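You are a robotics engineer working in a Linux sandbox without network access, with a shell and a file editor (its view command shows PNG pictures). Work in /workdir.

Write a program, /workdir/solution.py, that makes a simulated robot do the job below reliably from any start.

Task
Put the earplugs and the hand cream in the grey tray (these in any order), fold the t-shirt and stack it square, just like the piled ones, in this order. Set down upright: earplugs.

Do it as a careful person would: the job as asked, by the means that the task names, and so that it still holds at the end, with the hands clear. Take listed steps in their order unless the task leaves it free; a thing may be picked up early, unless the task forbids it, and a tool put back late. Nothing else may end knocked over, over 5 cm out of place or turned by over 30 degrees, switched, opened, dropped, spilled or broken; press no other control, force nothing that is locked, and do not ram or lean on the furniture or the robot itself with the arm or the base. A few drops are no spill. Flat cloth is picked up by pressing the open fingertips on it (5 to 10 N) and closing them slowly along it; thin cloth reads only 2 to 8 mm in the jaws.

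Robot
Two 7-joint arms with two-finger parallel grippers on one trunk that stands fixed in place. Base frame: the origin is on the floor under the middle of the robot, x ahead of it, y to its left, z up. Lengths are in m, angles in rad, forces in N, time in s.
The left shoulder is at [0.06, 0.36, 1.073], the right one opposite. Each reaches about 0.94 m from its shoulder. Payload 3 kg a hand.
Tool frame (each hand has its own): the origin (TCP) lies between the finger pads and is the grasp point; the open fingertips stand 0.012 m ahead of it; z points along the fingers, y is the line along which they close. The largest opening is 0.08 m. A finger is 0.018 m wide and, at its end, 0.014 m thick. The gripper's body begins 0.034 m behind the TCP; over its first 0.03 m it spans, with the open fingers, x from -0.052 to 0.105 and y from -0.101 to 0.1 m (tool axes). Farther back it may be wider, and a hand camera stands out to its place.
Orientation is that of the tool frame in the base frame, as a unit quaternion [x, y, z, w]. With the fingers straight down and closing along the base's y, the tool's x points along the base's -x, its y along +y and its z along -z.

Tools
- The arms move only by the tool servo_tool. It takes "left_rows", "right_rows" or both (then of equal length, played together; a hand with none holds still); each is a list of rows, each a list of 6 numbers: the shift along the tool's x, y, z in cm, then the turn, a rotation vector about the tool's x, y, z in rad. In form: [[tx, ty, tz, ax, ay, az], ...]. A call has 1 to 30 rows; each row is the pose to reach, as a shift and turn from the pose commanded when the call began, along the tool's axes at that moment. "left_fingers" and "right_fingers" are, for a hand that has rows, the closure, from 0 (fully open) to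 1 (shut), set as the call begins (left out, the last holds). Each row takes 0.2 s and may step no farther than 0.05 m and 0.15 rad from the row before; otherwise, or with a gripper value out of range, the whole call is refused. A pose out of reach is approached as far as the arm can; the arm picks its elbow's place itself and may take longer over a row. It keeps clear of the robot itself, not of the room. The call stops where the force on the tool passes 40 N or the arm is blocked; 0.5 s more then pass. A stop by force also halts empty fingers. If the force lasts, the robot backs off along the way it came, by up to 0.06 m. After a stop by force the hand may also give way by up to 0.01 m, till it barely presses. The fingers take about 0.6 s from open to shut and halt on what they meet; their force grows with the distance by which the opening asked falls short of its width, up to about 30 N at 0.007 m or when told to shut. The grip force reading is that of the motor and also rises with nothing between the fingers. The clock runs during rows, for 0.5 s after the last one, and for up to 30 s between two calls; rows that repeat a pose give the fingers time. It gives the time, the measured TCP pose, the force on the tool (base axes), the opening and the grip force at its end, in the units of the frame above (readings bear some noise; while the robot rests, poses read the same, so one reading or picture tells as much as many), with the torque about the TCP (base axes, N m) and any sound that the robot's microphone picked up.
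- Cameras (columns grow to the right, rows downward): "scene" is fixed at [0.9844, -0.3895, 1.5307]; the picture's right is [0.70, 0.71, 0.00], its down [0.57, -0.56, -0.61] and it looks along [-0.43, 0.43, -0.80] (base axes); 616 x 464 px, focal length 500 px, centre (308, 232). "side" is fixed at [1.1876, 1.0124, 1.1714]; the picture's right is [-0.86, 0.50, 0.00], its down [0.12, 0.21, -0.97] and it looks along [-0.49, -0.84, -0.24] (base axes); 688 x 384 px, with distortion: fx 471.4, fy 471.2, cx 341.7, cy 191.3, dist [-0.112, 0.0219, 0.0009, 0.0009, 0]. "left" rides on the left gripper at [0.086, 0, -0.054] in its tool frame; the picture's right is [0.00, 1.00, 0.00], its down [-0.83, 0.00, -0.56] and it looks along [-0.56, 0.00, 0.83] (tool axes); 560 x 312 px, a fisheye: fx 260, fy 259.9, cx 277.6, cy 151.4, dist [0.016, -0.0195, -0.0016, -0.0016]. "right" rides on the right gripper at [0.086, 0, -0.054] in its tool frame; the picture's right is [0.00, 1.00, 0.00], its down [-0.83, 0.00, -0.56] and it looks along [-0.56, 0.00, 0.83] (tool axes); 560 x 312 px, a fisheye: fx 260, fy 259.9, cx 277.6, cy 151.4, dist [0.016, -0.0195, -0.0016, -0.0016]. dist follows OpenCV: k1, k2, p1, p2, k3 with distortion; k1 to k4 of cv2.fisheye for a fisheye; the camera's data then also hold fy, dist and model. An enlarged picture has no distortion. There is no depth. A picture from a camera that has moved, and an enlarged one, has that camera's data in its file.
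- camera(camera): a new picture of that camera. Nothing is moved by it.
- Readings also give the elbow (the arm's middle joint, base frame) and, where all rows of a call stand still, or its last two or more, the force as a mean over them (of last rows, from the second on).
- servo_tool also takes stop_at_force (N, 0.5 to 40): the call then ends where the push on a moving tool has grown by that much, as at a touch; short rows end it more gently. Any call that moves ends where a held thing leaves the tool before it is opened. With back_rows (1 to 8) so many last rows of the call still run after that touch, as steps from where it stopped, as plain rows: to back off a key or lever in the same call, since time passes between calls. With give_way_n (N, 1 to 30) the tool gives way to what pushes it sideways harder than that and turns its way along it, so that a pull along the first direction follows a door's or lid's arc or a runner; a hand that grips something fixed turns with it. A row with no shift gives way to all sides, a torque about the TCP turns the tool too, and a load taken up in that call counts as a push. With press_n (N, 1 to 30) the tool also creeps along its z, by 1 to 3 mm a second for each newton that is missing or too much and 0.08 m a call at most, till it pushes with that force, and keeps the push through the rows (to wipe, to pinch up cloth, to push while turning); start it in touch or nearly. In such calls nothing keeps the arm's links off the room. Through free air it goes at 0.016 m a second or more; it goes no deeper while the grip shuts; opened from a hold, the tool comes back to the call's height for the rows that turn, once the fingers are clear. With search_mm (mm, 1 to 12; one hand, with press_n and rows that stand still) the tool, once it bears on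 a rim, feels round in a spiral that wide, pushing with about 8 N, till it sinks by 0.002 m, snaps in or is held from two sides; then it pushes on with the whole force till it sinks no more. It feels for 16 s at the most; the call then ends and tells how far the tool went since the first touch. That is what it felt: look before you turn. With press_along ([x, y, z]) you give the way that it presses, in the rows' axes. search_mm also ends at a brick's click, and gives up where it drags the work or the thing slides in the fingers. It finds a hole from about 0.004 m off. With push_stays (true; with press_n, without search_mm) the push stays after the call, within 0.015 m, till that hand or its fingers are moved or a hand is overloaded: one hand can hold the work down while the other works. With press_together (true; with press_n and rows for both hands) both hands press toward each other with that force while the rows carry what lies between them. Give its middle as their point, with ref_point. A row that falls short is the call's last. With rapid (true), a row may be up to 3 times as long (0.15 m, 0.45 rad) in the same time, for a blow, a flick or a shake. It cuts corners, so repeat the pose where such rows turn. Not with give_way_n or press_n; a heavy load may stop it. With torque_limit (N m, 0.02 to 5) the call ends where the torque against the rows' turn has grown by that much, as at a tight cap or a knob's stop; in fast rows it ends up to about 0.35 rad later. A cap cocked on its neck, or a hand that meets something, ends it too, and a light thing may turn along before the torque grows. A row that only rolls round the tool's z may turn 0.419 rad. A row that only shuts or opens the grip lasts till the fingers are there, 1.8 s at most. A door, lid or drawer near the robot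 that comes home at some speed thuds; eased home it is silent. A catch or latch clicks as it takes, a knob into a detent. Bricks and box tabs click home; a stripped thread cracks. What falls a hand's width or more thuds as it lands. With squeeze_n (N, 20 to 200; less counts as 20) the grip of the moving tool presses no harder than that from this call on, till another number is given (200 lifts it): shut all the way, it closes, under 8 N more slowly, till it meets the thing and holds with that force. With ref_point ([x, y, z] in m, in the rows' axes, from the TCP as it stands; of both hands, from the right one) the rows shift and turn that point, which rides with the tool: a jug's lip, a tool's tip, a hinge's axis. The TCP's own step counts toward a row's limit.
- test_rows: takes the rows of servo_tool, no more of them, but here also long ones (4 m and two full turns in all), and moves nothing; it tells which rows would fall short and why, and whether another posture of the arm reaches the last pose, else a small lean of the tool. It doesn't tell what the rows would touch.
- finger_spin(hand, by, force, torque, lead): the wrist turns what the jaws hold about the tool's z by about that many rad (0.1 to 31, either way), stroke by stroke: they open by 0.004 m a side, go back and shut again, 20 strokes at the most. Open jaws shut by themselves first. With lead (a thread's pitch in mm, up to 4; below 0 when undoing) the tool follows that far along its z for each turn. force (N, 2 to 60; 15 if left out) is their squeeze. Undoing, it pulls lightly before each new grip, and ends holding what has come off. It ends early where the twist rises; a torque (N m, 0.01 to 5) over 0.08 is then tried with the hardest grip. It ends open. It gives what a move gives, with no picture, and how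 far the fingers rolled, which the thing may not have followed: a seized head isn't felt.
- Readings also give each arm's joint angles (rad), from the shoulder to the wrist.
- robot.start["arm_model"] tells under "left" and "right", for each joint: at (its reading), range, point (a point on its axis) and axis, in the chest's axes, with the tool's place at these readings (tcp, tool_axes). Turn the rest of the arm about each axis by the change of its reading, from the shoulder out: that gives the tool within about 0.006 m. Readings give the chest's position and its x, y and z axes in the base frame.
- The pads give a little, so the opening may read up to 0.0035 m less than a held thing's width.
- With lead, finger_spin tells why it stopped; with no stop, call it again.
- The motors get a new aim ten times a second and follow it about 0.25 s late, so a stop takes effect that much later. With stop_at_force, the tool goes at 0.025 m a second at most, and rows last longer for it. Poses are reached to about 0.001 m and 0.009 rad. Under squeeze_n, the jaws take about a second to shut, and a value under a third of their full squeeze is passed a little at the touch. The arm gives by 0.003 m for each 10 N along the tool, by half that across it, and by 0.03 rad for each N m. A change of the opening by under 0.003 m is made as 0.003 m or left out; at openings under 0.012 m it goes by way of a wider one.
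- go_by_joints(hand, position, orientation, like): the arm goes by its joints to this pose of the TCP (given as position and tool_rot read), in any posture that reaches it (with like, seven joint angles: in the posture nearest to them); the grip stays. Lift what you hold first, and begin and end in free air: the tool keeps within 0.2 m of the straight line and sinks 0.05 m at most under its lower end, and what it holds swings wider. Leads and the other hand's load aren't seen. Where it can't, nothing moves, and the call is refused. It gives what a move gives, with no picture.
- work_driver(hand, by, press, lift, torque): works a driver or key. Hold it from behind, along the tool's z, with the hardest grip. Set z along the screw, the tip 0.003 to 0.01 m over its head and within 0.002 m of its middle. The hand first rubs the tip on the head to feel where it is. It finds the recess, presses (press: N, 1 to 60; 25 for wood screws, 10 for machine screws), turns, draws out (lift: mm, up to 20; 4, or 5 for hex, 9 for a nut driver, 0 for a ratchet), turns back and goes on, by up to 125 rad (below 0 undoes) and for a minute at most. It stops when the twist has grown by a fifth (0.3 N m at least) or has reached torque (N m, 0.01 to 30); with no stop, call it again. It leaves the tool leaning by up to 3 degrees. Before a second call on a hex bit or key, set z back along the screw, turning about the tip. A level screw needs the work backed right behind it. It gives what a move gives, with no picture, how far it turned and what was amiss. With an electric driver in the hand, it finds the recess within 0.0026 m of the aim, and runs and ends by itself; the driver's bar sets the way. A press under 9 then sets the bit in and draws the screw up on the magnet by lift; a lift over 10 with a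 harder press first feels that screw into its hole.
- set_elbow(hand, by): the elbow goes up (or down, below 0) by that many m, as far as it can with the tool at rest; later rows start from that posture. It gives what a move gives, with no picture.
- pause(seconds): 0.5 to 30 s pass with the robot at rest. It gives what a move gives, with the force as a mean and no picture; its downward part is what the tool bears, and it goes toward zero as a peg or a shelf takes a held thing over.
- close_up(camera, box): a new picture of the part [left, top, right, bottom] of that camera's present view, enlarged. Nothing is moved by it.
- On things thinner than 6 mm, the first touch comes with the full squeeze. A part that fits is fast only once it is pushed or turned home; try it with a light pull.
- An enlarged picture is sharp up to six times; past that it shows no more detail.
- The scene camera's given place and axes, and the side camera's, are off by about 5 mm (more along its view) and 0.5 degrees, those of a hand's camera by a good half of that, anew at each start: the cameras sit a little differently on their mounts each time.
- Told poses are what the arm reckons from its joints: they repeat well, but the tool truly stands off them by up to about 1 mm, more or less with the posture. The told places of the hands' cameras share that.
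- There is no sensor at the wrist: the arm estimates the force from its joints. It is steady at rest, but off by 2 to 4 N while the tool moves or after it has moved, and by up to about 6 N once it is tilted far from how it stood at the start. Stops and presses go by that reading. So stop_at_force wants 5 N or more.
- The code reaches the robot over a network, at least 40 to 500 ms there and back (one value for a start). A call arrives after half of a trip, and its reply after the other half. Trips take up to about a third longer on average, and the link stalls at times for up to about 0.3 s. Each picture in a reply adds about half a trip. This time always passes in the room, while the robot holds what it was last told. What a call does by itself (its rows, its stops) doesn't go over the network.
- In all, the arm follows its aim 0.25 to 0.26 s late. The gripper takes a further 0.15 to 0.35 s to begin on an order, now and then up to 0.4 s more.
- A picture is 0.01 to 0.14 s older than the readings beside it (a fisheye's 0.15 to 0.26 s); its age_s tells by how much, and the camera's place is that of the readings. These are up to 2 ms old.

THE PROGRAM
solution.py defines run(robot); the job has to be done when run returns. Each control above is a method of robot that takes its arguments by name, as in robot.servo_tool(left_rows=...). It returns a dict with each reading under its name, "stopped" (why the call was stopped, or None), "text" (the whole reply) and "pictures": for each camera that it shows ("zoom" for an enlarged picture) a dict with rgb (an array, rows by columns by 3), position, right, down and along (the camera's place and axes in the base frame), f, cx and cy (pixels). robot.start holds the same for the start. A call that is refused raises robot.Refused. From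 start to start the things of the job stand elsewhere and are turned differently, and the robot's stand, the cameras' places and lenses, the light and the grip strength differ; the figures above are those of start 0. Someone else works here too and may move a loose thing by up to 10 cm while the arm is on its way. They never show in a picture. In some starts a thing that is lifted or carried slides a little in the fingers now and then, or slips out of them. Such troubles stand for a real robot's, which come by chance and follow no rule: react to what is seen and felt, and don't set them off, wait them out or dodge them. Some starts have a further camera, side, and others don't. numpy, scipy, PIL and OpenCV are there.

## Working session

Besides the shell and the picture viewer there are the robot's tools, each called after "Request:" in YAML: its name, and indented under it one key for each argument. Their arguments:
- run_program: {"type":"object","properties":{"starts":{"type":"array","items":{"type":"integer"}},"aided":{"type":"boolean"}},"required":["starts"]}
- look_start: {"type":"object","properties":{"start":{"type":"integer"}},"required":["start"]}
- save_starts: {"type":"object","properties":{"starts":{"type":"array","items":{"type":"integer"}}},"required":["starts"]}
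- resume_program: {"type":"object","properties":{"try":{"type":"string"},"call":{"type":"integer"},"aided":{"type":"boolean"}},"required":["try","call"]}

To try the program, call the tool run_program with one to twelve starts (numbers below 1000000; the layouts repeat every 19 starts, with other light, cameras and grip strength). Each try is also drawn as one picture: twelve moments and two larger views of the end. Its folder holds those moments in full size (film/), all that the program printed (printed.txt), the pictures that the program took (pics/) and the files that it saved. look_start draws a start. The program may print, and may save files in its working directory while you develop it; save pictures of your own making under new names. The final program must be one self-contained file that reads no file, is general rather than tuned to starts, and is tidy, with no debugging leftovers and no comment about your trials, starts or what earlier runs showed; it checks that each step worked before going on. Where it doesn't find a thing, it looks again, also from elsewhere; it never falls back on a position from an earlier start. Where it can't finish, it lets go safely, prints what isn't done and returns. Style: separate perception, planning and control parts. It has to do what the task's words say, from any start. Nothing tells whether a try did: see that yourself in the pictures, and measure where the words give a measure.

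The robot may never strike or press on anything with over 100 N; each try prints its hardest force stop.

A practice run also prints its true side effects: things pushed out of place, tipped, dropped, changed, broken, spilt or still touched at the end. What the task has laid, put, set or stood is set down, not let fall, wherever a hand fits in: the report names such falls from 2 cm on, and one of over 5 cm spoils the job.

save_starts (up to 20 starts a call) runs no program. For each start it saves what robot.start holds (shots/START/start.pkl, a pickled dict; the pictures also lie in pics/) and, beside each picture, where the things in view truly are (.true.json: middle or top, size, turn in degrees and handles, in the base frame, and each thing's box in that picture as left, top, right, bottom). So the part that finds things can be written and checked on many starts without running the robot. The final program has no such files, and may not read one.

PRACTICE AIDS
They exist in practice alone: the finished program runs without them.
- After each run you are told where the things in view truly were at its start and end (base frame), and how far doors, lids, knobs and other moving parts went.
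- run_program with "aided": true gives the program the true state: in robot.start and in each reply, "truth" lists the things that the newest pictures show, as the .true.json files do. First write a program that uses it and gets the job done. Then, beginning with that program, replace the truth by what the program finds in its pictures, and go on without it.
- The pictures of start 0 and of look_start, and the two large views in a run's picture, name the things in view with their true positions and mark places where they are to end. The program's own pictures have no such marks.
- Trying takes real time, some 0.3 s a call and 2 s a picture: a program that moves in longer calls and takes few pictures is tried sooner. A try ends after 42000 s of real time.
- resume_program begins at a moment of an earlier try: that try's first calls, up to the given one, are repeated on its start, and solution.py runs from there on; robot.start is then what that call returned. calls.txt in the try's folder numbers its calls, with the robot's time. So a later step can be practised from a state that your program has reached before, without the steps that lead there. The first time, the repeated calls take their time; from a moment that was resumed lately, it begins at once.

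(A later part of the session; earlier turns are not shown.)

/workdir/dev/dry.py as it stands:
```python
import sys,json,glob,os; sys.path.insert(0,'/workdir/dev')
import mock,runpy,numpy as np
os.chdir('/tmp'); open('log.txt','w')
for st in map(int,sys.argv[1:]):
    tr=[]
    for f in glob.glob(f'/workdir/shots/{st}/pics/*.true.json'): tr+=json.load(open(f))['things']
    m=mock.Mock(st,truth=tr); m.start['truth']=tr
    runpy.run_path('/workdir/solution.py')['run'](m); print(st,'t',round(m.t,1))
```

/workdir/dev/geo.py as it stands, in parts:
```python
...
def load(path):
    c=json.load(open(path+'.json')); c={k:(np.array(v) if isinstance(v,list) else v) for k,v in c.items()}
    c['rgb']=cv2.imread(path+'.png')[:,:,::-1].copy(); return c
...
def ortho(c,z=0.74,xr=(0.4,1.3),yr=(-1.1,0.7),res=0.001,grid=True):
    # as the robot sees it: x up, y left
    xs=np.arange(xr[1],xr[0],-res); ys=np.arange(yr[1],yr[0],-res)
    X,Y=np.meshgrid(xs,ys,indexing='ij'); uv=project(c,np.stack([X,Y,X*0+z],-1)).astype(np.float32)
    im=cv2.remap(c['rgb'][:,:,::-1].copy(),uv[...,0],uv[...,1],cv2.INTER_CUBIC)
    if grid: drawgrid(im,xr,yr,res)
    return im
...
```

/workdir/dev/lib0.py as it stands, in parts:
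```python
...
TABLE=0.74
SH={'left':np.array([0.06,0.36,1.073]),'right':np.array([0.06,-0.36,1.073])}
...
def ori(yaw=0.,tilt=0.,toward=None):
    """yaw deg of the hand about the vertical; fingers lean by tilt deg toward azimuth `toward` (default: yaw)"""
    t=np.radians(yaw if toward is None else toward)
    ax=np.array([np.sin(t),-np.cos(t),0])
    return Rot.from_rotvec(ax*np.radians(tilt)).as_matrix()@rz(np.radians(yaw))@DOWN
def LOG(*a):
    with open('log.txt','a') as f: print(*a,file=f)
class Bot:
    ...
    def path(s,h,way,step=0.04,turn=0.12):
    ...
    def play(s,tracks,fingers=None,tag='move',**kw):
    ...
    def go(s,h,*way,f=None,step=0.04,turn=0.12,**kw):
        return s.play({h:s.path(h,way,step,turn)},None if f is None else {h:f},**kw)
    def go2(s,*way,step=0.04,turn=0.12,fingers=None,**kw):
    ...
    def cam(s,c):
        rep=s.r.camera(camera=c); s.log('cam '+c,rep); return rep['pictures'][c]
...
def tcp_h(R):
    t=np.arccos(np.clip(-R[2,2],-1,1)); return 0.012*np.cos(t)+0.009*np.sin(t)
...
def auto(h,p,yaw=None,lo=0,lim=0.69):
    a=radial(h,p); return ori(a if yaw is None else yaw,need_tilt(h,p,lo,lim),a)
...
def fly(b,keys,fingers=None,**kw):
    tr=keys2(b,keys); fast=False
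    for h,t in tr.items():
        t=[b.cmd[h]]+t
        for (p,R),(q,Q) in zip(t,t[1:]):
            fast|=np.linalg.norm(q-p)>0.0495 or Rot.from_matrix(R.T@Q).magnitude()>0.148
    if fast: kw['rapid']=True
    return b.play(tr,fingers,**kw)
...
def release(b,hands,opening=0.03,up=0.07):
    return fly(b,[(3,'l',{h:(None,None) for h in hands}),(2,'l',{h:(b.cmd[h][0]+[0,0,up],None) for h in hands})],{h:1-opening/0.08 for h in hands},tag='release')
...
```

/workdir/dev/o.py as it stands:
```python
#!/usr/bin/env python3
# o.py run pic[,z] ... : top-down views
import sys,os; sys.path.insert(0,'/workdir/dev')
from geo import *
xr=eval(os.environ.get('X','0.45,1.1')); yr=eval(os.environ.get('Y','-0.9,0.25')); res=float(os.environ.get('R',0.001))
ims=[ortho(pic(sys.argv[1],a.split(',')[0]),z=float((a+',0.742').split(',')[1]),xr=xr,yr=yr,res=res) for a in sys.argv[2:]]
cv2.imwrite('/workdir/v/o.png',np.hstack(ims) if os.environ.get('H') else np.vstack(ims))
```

```bash
cd /workdir; for s in 3 6; do cat runs/011_start$s/log.txt | sed 's/| r .*g[0-9]*//' | cut -c1-250 | grep -v '^      T'; done;  grep close runs/011_start9/log.txt | sed 's/| r .*g[0-9]*//'
```

```text
cwd /workdir/runs/011_start3
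start 3
--- 0 p
[1] move t=4.7 w=50320 | l 0.620,0.357,0.755 F0,-1,1 o40.0 g0 
[2] press t=5.9 w=50321 | l 0.620,0.357,0.752 F-4,0,7 o40.0 g0 
[3] close t=7.0 w=50322 | l 0.620,0.356,0.752 F-0,2,0 o7.7 g2 s
time_s: 7.0
left_position: [0.6202, 0.3556, 0.7522]
left_tool_rot: [0.0, 1.0, 0.0, -0.002]
left_ft_force: [-0.3, 1.5, 0.1]
left_wrist_torque: [-0.17, 0.04, 0.13]
left_opening: 0.0077
left_grip_force:  ... est position: [0.0001, -0.0001, 1.0729]
chest axes: [[1.0, 0.0, 0.0], [0.0, 1.0, 0.0], [0.0, 0.0, 1.0]]
stops so far: 1, the hardest at 40 N
stopped in row 1 (left hand): the force on the tool passed its limit at 40 N (the readings are from after the stop); the commanded pose is now the measured one
[4] move t=7.7 w=50322 | l 0.620,0.357,0.792 F-0,-1,-1 o9.9 g0 
--- 15 p
[5] move t=9.3 w=50323 | l 0.620,0.357,0.757 F-1,-0,-1 o39.7 g0 
[6] press t=10.4 w=50324 | l 0.621,0.357,0.754 F-4,-2,7 o39.7 g0 
[7] close t=12.0 w=50325 | l 0.621,0.358,0.754 F-3,2,7 o0.0 g27 
time_s: 12.0
left_position: [0.6212, 0.3585, 0.7541]
left_tool_rot: [0.0, 0.991, 0.001, 0.131]
left_ft_force: [-3.2, 1.7, 6.8]
left_mean force: [-3.17, 1.7, 6.77]
left_wrist_torque: [0.14, -0.04, 0.24 ... [0.024, -0.002, 0.021, 2.082, 0.0, 1.063, 0.047]
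right_elbow: [0.1421, -0.356, 1.389]
left joints allow a turn about the tool's z of: [4.538, -2.967]
chest position: [-0.0001, -0.0001, 1.0729]
chest axes: [[1.0, 0.0, 0.0002], [0.0, 1.0, 0.0], [-0.0002, 0.0, 1.0]]
stops so far: 1, the hardest at 40 N
[8] move t=12.7 w=50325 | l 0.620,0.356,0.791 F2,-0,-0 o0.0 g27 
--- 15 v
[9] move t=14.3 w=50326 | l 0.620,0.356,0.755 F-0,-0,-1 o40.0 g0 
[10] press t=15.4 w=50327 | l 0.620,0.356,0.754 F-3,1,8 o40.0 g0 
[11] close t=17.0 w=50328 | l 0.620,0.358,0.754 F-1,3,8 o0.0 g28 
[12] move t=17.7 w=50329 | l 0.620,0.355,0.790 F0,0,-1 o0.0 g27 
--- 15 z
[13] move t=19.6 w=50330 | l 0.619,0.354,0.754 F0,1,-1 o40.0 g0 s
[14] move t=20.5 w=50330 | l 0.620,0.357,0.754 F-2,-2,3 o39.7 g0 
[15] close t=22.3 w=50331 | l 0.620,0.358,0.754 F-1,3,3 o0.0 g27 
[16] move t=23.2 w=50332 | l 0.620,0.357,0.794 F0,1,-2 o0.0 g27 
--- 0 z
[17] move t=24.8 w=50333 | l 0.620,0.357,0.755 F0,-0,-1 o40.0 g0 
[18] move t=25.8 w=50334 | l 0.621,0.357,0.752 F-2,-1,6 o40.0 g0 
[19] close t=27.3 w=50335 | l 0.620,0.357,0.752 F-1,0,6 o0.0 g27 
[20] move t=28.3 w=50335 | l 0.620,0.356,0.792 F-0,1,-1 o0.0 g27 
--- 15 m
[21] move t=29.8 w=50336 | l 0.620,0.357,0.757 F1,-0,-2 o40.0 g0 
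[22] press t=31.0 w=50337 | l 0.621,0.357,0.754 F-3,1,9 o39.7 g0 
[23] close t=32.7 w=50338 | l 0.621,0.357,0.754 F-3,-1,6 o0.0 g28 
[24] close t=33.9 w=50339 | l 0.621,0.357,0.754 F-2,-1,6 o0.0 g27 
[25] close t=35.0 w=50340 | l 0.622,0.357,0.754 F-5,0,6 o0.0 g28 
[26] move t=35.9 w=50340 | l 0.620,0.357,0.792 F1,0,-2 o0.0 g27 
cwd /workdir/runs/011_start6
start 6
--- 0 p
[1] move t=5.0 w=50320 | l 0.620,0.357,0.755 F-0,1,2 o40.0 g0 
[2] press t=6.4 w=50321 | l 0.620,0.357,0.752 F-1,0,5 o40.0 g0 
[3] close t=8.2 w=50322 | l 0.620,0.357,0.752 F-3,-0,6 o0.0 g30 
time_s: 8.2
left_position: [0.6196, 0.3572, 0.7521]
left_tool_rot: [0.0, 1.0, 0.0, 0.0]
left_ft_force: [-3.2, -0.4, 5.9]
left_mean force: [-3.1, -0.28, 5.88]
left_wrist_torque: [0.07, -0.24, 0.07]
lef ... _grip_force: 0.0
right_joint angles: [-0.014, -0.199, 0.079, 2.414, 0.021, 0.927, 0.052]
right_elbow: [0.0779, -0.3541, 1.399]
left joints allow a turn about the tool's z of: [4.363, -2.793]
chest position: [0.0, -0.0001, 1.0732]
chest axes: [[1.0, 0.0, 0.0001], [0.0, 1.0, 0.0], [-0.0001, 0.0, 1.0]]
[4] move t=9.2 w=50322 | l 0.620,0.357,0.790 F1,-1,2 o0.0 g30 
--- 15 p
[5] move t=10.9 w=50323 | l 0.621,0.357,0.755 F-2,-0,2 o40.0 g0 
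[6] press t=12.3 w=50324 | l 0.620,0.356,0.754 F-2,-1,5 o40.0 g0 
[7] close t=14.1 w=50325 | l 0.621,0.356,0.754 F-3,-2,7 o0.0 g30 
time_s: 14.1
left_position: [0.6207, 0.3562, 0.754]
left_tool_rot: [0.0, 0.992, 0.0, 0.129]
left_ft_force: [-3.3, -2.5, 7.0]
left_mean force: [-2.92, -2.64, 6.54]
left_wrist_torque: [0.27, 0.18, 0.09] ... : 0.0
right_joint angles: [-0.014, -0.199, 0.079, 2.414, 0.021, 0.927, 0.052]
right_elbow: [0.0779, -0.3541, 1.399]
left joints allow a turn about the tool's z of: [4.538, -2.967]
chest position: [-0.0001, -0.0002, 1.0732]
chest axes: [[1.0, 0.0, 0.0002], [0.0, 1.0, 0.0001], [-0.0002, -0.0001, 1.0]]
[8] move t=15.1 w=50326 | l 0.620,0.358,0.792 F-0,1,0 o0.0 g30 
--- 15 v
[9] move t=16.8 w=50327 | l 0.620,0.358,0.756 F-1,-2,0 o40.0 g0 
[10] press t=18.2 w=50328 | l 0.620,0.358,0.754 F-4,-1,9 o40.0 g0 
[11] close t=20.2 w=50329 | l 0.620,0.359,0.754 F-4,4,6 o0.0 g30 
[12] move t=21.5 w=50330 | l 0.620,0.356,0.792 F-1,2,2 o0.0 g30 
--- 15 z
[13] move t=23.3 w=50331 | l 0.621,0.355,0.755 F-2,-0,2 o40.0 g0 
[14] move t=24.5 w=50332 | l 0.621,0.356,0.754 F-5,-0,11 o39.9 g0 
[15] close t=26.2 w=50333 | l 0.620,0.353,0.754 F-4,-5,11 o0.0 g30 
[16] move t=27.4 w=50333 | l 0.620,0.356,0.791 F0,-1,1 o0.0 g31 
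--- 0 z
[17] move t=29.2 w=50334 | l 0.620,0.355,0.753 F-2,-1,2 o40.0 g0 
[18] move t=30.4 w=50335 | l 0.620,0.356,0.752 F-4,-1,11 o39.9 g0 
[19] close t=32.1 w=50336 | l 0.620,0.356,0.752 F-4,-1,12 o0.0 g31 
[20] move t=33.3 w=50337 | l 0.620,0.355,0.790 F-1,-2,0 o0.0 g30 
--- 15 m
[21] move t=35.1 w=50338 | l 0.621,0.355,0.755 F-0,-0,2 o40.0 g0 
[22] press t=36.5 w=50339 | l 0.621,0.356,0.754 F-1,-1,6 o40.0 g0 
[23] close t=38.2 w=50340 | l 0.621,0.356,0.754 F-1,-1,7 o0.0 g31 
[24] close t=39.6 w=50341 | l 0.622,0.355,0.754 F-2,-0,5 o0.0 g30 
[25] close t=41.0 w=50342 | l 0.622,0.355,0.754 F-1,-0,7 o0.0 g31 
[26] move t=42.1 w=50343 | l 0.620,0.357,0.792 F-2,-0,1 o0.0 g30 
```

```bash
cd /workdir; tail -5 runs/008_start3/calls.txt; grep -v '^      ' runs/008_start3/printed.txt | cut -c1-200 | tail; cat dev/e6.py
cat >> dev/lib0.py <<'E'
def tryno():
    import os
    return int(os.path.basename(os.getcwd())[:3])
def pinchm(b,spec,mode='a',press=7,above=0.04,thick=0.004):
    tr={}; fi={}; sp={}
    for h,(p,R,o) in spec.items():
        P=np.array([p[0],p[1],TABLE+thick+tcp_h(R)]); P[:2]-=0.012*R[:2,2]
        tr[h]=b.path(h,[(P+[0,0,above],R)],0.048,0.14); fi[h]=1-o/0.08; sp[h]=(P,R,o)
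    n=max(len(t) for t in tr.values())
    for h,(P,R,o) in sp.items():
        tr[h]=tr[h]+[tr[h][-1]]*(n-len(tr[h]))+[(P+[0,0,k],R) for k in (0.016,0.005,0)]
    b.play(tr,fi,tag='approach')
    still=lambda n:{h:[b.cmd[h]]*n for h in spec}
    b.play(still(3),None,tag='press',press_n=press)
    if mode=='a': return b.play(still(1),{h:1 for h in spec},tag='close',press_n=press)
    if mode=='b': return b.play(still(1),{h:1 for h in spec},tag='close')
    if mode=='c':
        b.play(still(1),{h:1-0.014/0.08 for h in spec},tag='gather',press_n=press)
        return b.play(still(1),{h:1 for h in spec},tag='close')
    if mode=='d':
        b.play(still(1),{h:1-0.014/0.08 for h in spec},tag='gather',press_n=press)
        return b.play(still(1),{h:1 for h in spec},tag='close',press_n=press)
E
cat > dev/e10.py <<'E'
def run(robot):
    b=Bot(robot); mode='abcd'[tryno()%4]; LOG('mode',mode)
    release(b,SH,up=0.12)
    for o,L,R in ((0.02,(0.72,-0.05),(0.80,-0.42)),(0.035,(0.78,-0.06),(0.73,-0.40)),(0.05,(0.70,-0.10),(0.86,-0.36))):
        pinchm(b,{'left':(L,auto('left',[*L,0.756],lim=0.705),o),'right':(R,auto('right',[*R,0.756],lim=0.705),o)},mode)
        P={h:b.cmd[h][0] for h in SH}
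        fly(b,[(2,'l',{h:(P[h]+[0,0,0.06],None) for h in SH})],tag='lift')
        b.cam('scene')
        fly(b,[(2,'l',{h:(P[h]+[0,0,0.008],None) for h in SH})],tag='down')
        fly(b,[(1,'l',{h:(None,None) for h in SH}),(2,'l',{h:(P[h]+[0,0,0.06],None) for h in SH})],{h:1-0.04/0.08 for h in SH},tag='release')
    fly(b,[(5,'s',{'left':((0.55,0.1,1.1),ori(0,0)),'right':((0.55,-0.45,1.1),ori(0,0))})],{'left':0,'right':0})
    b.cam('scene')
E
cat dev/lib0.py dev/e10.py > solution.py
```

```text
25 55.0 s servo_tool
26 59.8 s servo_tool
27 59.8 s camera
28 59.9 s camera
29 62.3 s servo_tool
  File "solution.py", line 127, in run
    b.play(seg2(b,[k(6,0.62,1.2,10,w=0.2,c=-0.15)]),{'left':0,'right':0})
    ~~~~~~^^^^^^^^^^^^^^^^^^^^^^^^^^^^^^^^^^^^^^^^^^^^^^^^^^^^^^^^^^^^^^^
  File "solution.py", line 45, in play
    rep=s.r.servo_tool(**a); s.last=rep; s.log(tag,rep)
Refused: row 1 steps farther than a row can; nothing moved
def run(robot):
    b=Bot(robot)
    def k(n,x,z,t,w=0.355,c=-0.24): return (n,((x,c+w,z),ori(-15,t)),((x,c-w,z),ori(0,t)))
    b.play(seg2(b,[k(6,0.56,1.32,55),k(2,0.56,1.32,55),k(3,0.88,1.30,65),k(1,0.88,1.26,62),k(5,0.62,0.86,20),k(3,0.57,0.765,10)]),rapid=True)
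    b.cam('scene'); b.cam('side')
    b.play(seg2(b,[k(2,0.57,0.765,10),k(5,0.55,0.98,0)]),{'left':0.5,'right':0.5})
    b.play(seg2(b,[k(6,0.62,1.2,10,w=0.2,c=-0.15)]),{'left':0,'right':0})
    b.cam('scene'); b.cam('left'); b.cam('right')
```

Request:
resume_program:
  try: "008_start3"
  call: 28

```text
start 3: the program ran to its end; ended at 110 s after 24 calls; force stops 0; side effects: none; picture: runs/012_start3/film.png
truly, at the start (base frame, m): earplugs middle [0.603, -0.047, 0.763], turned -114.0 degrees; grey tray top [0.799, 0.187, 0.744], turned -117.0 degrees; hand cream middle [0.71, 0.01, 0.755], turned 18.0 degrees; work t-shirt middle [0.79, -0.291, 0.757], its own corners (two of the hem, then the upper outer ends) [[0.758, -0.438, 0.742], [0.78, -0.432, 0.741], [0.596, -0.231, 0.741], [0.687, -0.324, 0.746]], the middle of its top edge [0.854, -0.038, 0.746], 32% lying open; grey tray middle [0.799, 0.187, 0.752], turned -117.0 degrees
truly, at the end (base frame, m): earplugs middle [0.761, 0.206, 0.767], turned -114.0 degrees; grey tray top [0.799, 0.187, 0.744], turned -117.0 degrees; hand cream middle [0.826, 0.174, 0.759], turned 18.0 degrees; work t-shirt middle [0.705, -0.227, 0.749], its own corners (two of the hem, then the upper outer ends) [[0.995, -0.451, 0.742], [0.998, -0.07, 0.743], [0.602, 0.113, 0.743], [0.567, -0.517, 0.741]], the middle of its top edge [0.653, -0.17, 0.758], 58% lying open; grey tray middle [0.799, 0.187, 0.752], turned -117.0 degrees
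```

Request:
resume_program:
  try: "008_start3"
  call: 28

```text
start 3: the program ran to its end; ended at 109 s after 24 calls; force stops 0; side effects: none; picture: runs/013_start3/film.png
truly, at the start (base frame, m): earplugs middle [0.603, -0.047, 0.763], turned -114.0 degrees; grey tray top [0.799, 0.187, 0.744], turned -117.0 degrees; hand cream middle [0.71, 0.01, 0.755], turned 18.0 degrees; work t-shirt middle [0.79, -0.291, 0.757], its own corners (two of the hem, then the upper outer ends) [[0.758, -0.438, 0.742], [0.78, -0.432, 0.741], [0.596, -0.231, 0.741], [0.687, -0.324, 0.746]], the middle of its top edge [0.854, -0.038, 0.746], 32% lying open; grey tray middle [0.799, 0.187, 0.752], turned -117.0 degrees
truly, at the end (base frame, m): earplugs middle [0.761, 0.206, 0.767], turned -114.0 degrees; grey tray top [0.799, 0.187, 0.744], turned -117.0 degrees; hand cream middle [0.826, 0.174, 0.759], turned 18.0 degrees; work t-shirt middle [0.704, -0.228, 0.749], its own corners (two of the hem, then the upper outer ends) [[0.986, -0.458, 0.742], [0.994, -0.063, 0.744], [0.599, 0.11, 0.742], [0.569, -0.522, 0.741]], the middle of its top edge [0.646, -0.174, 0.759], 59% lying open; grey tray middle [0.799, 0.187, 0.752], turned -117.0 degrees
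```

Request:
resume_program:
  try: "008_start3"
  call: 28

```text
start 3: the program ran to its end; ended at 106 s after 27 calls; force stops 0; side effects: none; picture: runs/014_start3/film.png
truly, at the start (base frame, m): earplugs middle [0.603, -0.047, 0.763], turned -114.0 degrees; grey tray top [0.799, 0.187, 0.744], turned -117.0 degrees; hand cream middle [0.71, 0.01, 0.755], turned 18.0 degrees; work t-shirt middle [0.79, -0.291, 0.757], its own corners (two of the hem, then the upper outer ends) [[0.758, -0.438, 0.742], [0.78, -0.432, 0.741], [0.596, -0.231, 0.741], [0.687, -0.324, 0.746]], the middle of its top edge [0.854, -0.038, 0.746], 32% lying open; grey tray middle [0.799, 0.187, 0.752], turned -117.0 degrees
truly, at the end (base frame, m): earplugs middle [0.761, 0.206, 0.767], turned -114.0 degrees; grey tray top [0.799, 0.187, 0.744], turned -117.0 degrees; hand cream middle [0.826, 0.174, 0.759], turned 18.0 degrees; work t-shirt middle [0.705, -0.226, 0.749], its own corners (two of the hem, then the upper outer ends) [[0.96, -0.49, 0.752], [0.998, -0.059, 0.743], [0.601, 0.111, 0.743], [0.567, -0.519, 0.741]], the middle of its top edge [0.655, -0.171, 0.761], 59% lying open; grey tray middle [0.799, 0.187, 0.752], turned -117.0 degrees
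```

Request:
resume_program:
  try: "008_start3"
  call: 28

```text
start 3: the program ran to its end; ended at 115 s after 27 calls; force stops 0; side effects: none; picture: runs/015_start3/film.png
truly, at the start (base frame, m): earplugs middle [0.603, -0.047, 0.763], turned -114.0 degrees; grey tray top [0.799, 0.187, 0.744], turned -117.0 degrees; hand cream middle [0.71, 0.01, 0.755], turned 18.0 degrees; work t-shirt middle [0.79, -0.291, 0.757], its own corners (two of the hem, then the upper outer ends) [[0.758, -0.438, 0.742], [0.78, -0.432, 0.741], [0.596, -0.231, 0.741], [0.687, -0.324, 0.746]], the middle of its top edge [0.854, -0.038, 0.746], 32% lying open; grey tray middle [0.799, 0.187, 0.752], turned -117.0 degrees
truly, at the end (base frame, m): earplugs middle [0.761, 0.206, 0.767], turned -114.0 degrees; grey tray top [0.799, 0.187, 0.744], turned -117.0 degrees; hand cream middle [0.826, 0.174, 0.759], turned 18.0 degrees; work t-shirt middle [0.702, -0.228, 0.749], its own corners (two of the hem, then the upper outer ends) [[0.983, -0.461, 0.742], [0.996, -0.062, 0.744], [0.601, 0.109, 0.743], [0.568, -0.52, 0.741]], the middle of its top edge [0.65, -0.174, 0.758], 59% lying open; grey tray middle [0.799, 0.187, 0.752], turned -117.0 degrees
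```

```bash
cd /workdir; for r in runs/01[2-5]*; do echo == $r; grep -E 'mode|close|gather|lift|\[1\]' $r/log.txt | cut -c1-150; done
```

```text
== runs/012_start3
mode a
[1] release t=62.7 w=50567 | l 0.571,0.113,0.884 F-0,1,-1 o30.4 g0 | r 0.572,-0.593,0.885 F0,-0,0 o30.4 g0
[4] close t=72.0 w=50636 | l 0.721,-0.050,0.754 F-0,-2,7 o2.9 g7 | r 0.802,-0.421,0.754 F1,0,8 o0.0 g27
[5] lift t=73.1 w=50646 | l 0.720,-0.049,0.811 F-1,-2,-1 o2.9 g6 | r 0.801,-0.421,0.810 F0,-0,0 o0.0 g28
[11] close t=81.4 w=50705 | l 0.778,-0.059,0.756 F-1,-0,7 o3.2 g36 | r 0.730,-0.400,0.754 F1,0,7 o2.2 g35
[12] lift t=82.5 w=50716 | l 0.777,-0.058,0.811 F0,0,-1 o3.2 g36 | r 0.729,-0.399,0.809 F0,0,-0 o2.2 g35
[18] close t=98.8 w=50861 | l 0.699,-0.100,0.756 F0,-2,7 o4.5 g10 | r 0.859,-0.360,0.754 F1,0,7 o4.2 g13
[19] lift t=100.0 w=50873 | l 0.699,-0.098,0.811 F-0,0,-1 o4.5 g9 | r 0.858,-0.360,0.810 F-0,0,-0 o4.2 g13
== runs/013_start3
mode b
[1] release t=62.7 w=51043 | l 0.571,0.113,0.884 F-0,1,-1 o30.4 g0 | r 0.572,-0.593,0.885 F0,-0,0 o30.4 g0
[4] close t=72.0 w=51102 | l 0.721,-0.049,0.755 F0,0,7 o2.9 g7 | r 0.802,-0.421,0.754 F1,-1,5 o1.9 g1
[5] lift t=74.2 w=51121 | l 0.719,-0.048,0.812 F0,-0,-1 o2.9 g6 | r 0.800,-0.421,0.811 F0,-1,-1 o0.0 g27
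[11] close t=85.1 w=51207 | l 0.777,-0.059,0.757 F-0,-0,4 o2.9 g35 | r 0.730,-0.400,0.754 F-0,1,8 o5.4 g4
[12] lift t=86.5 w=51220 | l 0.776,-0.059,0.813 F-1,-0,-1 o2.9 g34 | r 0.730,-0.400,0.810 F1,0,-1 o3.5 g35
[18] close t=97.8 w=51328 | l 0.700,-0.102,0.756 F-1,-2,6 o3.5 g7 | r 0.859,-0.360,0.754 F-0,-0,6 o4.2 g35
[19] lift t=98.8 w=51341 | l 0.700,-0.100,0.813 F-1,-2,-1 o3.5 g7 | r 0.858,-0.360,0.810 F1,1,-0 o4.2 g36
== runs/014_start3
mode c
[1] release t=62.7 w=51538 | l 0.571,0.114,0.886 F-1,0,-1 o30.4 g0 | r 0.572,-0.594,0.884 F0,-0,0 o30.4 g0
[4] gather t=67.6 w=51560 | l 0.720,-0.049,0.755 F-1,-1,6 o12.5 g1 | r 0.802,-0.421,0.754 F1,0,7 o12.8 g2
[5] close t=69.2 w=51573 | l 0.721,-0.049,0.755 F-1,-1,7 o1.9 g35 | r 0.802,-0.421,0.754 F0,0,6 o0.0 g28
[6] lift t=70.3 w=51582 | l 0.719,-0.048,0.811 F-1,-0,0 o1.9 g35 | r 0.802,-0.421,0.810 F1,-0,-0 o0.0 g27
[12] gather t=78.8 w=51630 | l 0.777,-0.059,0.756 F-2,0,6 o13.4 g1 | r 0.729,-0.400,0.754 F0,1,8 o13.1 g1
[13] close t=84.4 w=51672 | l 0.777,-0.059,0.756 F-2,0,6 o4.5 g5 | r 0.729,-0.399,0.754 F2,0,9 o4.8 g8
[14] lift t=85.5 w=51680 | l 0.776,-0.058,0.811 F1,1,-1 o4.2 g4 | r 0.728,-0.399,0.810 F1,0,1 o4.8 g8
[20] gather t=94.5 w=51738 | l 0.700,-0.101,0.756 F-1,-1,6 o14.4 g0 | r 0.859,-0.360,0.754 F0,1,7 o12.2 g1
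[21] close t=96.1 w=51753 | l 0.700,-0.101,0.756 F-2,-0,6 o3.5 g35 | r 0.859,-0.360,0.755 F1,-0,6 o2.2 g35
[22] lift t=97.1 w=51767 | l 0.699,-0.099,0.812 F1,-0,0 o3.5 g35 | r 0.858,-0.360,0.810 F1,-0,0 o2.2 g35
== runs/015_start3
mode d
[1] release t=62.7 w=52019 | l 0.571,0.113,0.884 F-0,1,-1 o30.4 g0 | r 0.572,-0.593,0.885 F0,-0,0 o30.4 g0
[4] gather t=67.6 w=52045 | l 0.720,-0.049,0.755 F-1,1,7 o12.5 g1 | r 0.801,-0.421,0.754 F0,-0,7 o12.8 g2
[5] close t=69.2 w=52060 | l 0.721,-0.050,0.754 F-1,-0,8 o2.2 g34 | r 0.801,-0.421,0.754 F2,1,7 o0.0 g27
[6] lift t=70.2 w=52070 | l 0.720,-0.049,0.810 F0,-1,-0 o2.2 g35 | r 0.801,-0.420,0.809 F1,-1,-0 o0.0 g28
[12] gather t=83.0 w=52166 | l 0.777,-0.058,0.756 F-0,0,5 o12.8 g1 | r 0.730,-0.400,0.754 F0,1,7 o13.1 g1
[13] close t=88.6 w=52225 | l 0.777,-0.058,0.757 F2,0,5 o3.2 g35 | r 0.730,-0.400,0.754 F1,1,7 o5.1 g5
[14] lift t=89.7 w=52240 | l 0.777,-0.058,0.811 F0,1,-0 o3.2 g35 | r 0.729,-0.400,0.810 F1,2,-2 o5.1 g5
[20] gather t=98.0 w=52356 | l 0.699,-0.101,0.756 F-2,-1,7 o12.8 g1 | r 0.859,-0.360,0.754 F1,1,7 o13.4 g0
[21] close t=103.6 w=52441 | l 0.700,-0.101,0.756 F-1,-2,7 o5.1 g5 | r 0.859,-0.360,0.755 F2,1,6 o5.1 g8
[22] lift t=104.7 w=52453 | l 0.699,-0.100,0.810 F-1,-0,-0 o4.8 g3 | r 0.859,-0.360,0.809 F2,0,1 o4.8 g7
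```

```bash
cd /workdir; ls runs/003_start3/pics | grep png | tr '\n' ' '; X=0.5,1.08 Y=-0.92,0.12 R=0.0008 python3 dev/o.py 003 $(ls runs/003_start3/pics | grep -E '_right.png' | sed -n 2p | cut -c1-9),0.75
```

```text
000_left.png 000_right.png 000_scene.png 000_side.png 002_right.png 004_right.png 005_zoom.png 007_zoom.png 009_right.png 012_right.png 014_right.png 016_right.png 017_zoom.png 024_side.png 
```

View /workdir/v/o.png

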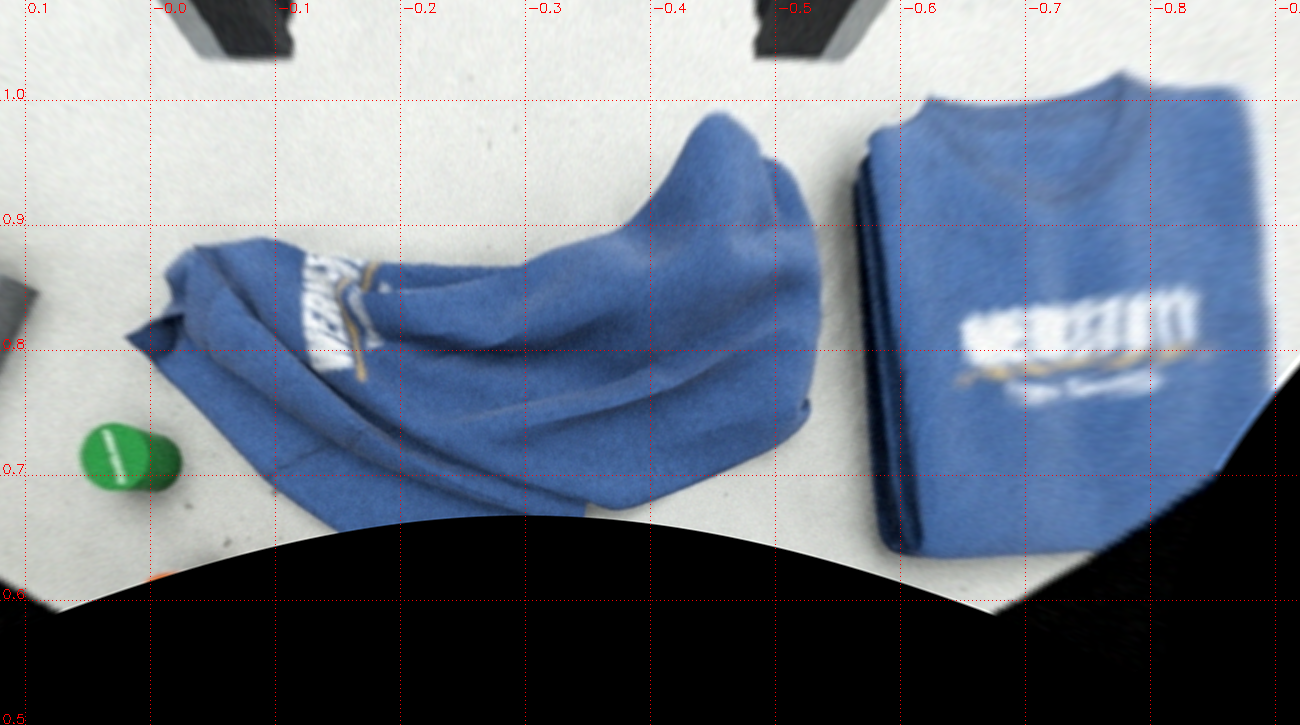

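```bash
cd /workdir; X=0.54,0.80 Y=-0.45,-0.08 R=0.0006 H=1 python3 dev/o.py 003 004,0.746 005,0.746 007,0.746
```

```text
(no output)
```

View /workdir/v/o.png

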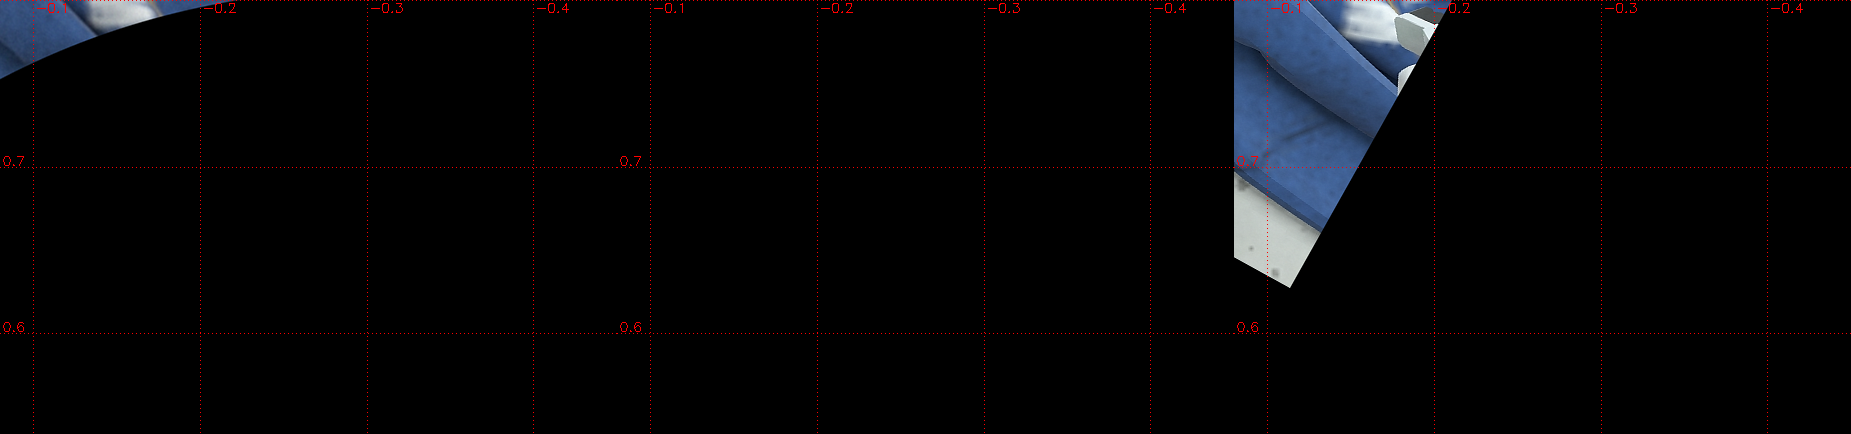

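```bash
cd /workdir; python3 - <<'E'
import sys; sys.path.insert(0,'dev')
from geo import *
c=load('shots/0/pics/000_right'); print(c['position'])
a=ortho(c,0.746,(0.52,1.02),(-0.55,0.12),0.0006)
cv2.imwrite('v/o.png',a)
E
```

```text
[ 0.394  -0.249   1.1133]
```

View /workdir/v/o.png

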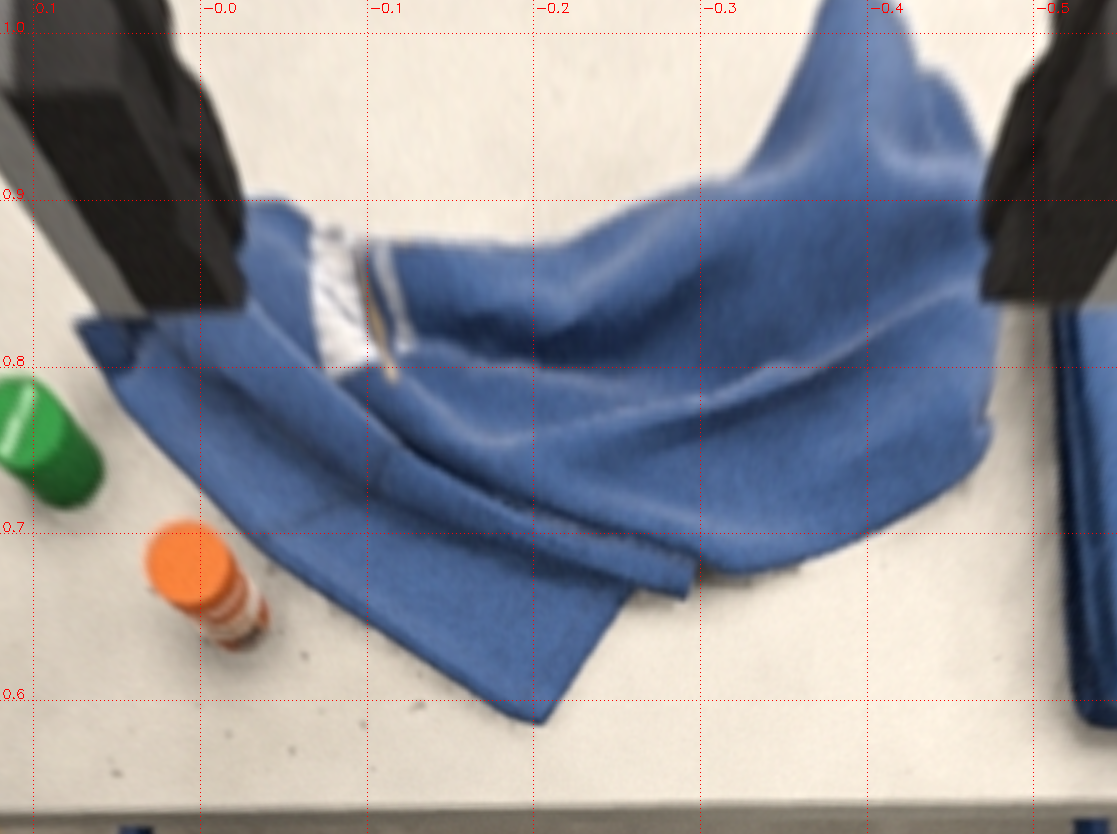

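```bash
cd /workdir; cat > dev/e11.py <<'E'
def run(robot):
    b=Bot(robot)
    b.go('right',((0.62,-0.64,1.2),ori(0,0)),f=0,step=0.048)
    b.cam('right')
    b.go2((((0.56,0.1,1.15),ori(0,-10)),((0.56,-0.25,1.15),ori(0,-10))),step=0.048)
    b.cam('right'); b.cam('left')
E
cat dev/lib0.py dev/e11.py > solution.py; python3 dev/dry.py 0 3 4
```

```text
0 t 5.2
3 t 4.6
4 t 5.4
```

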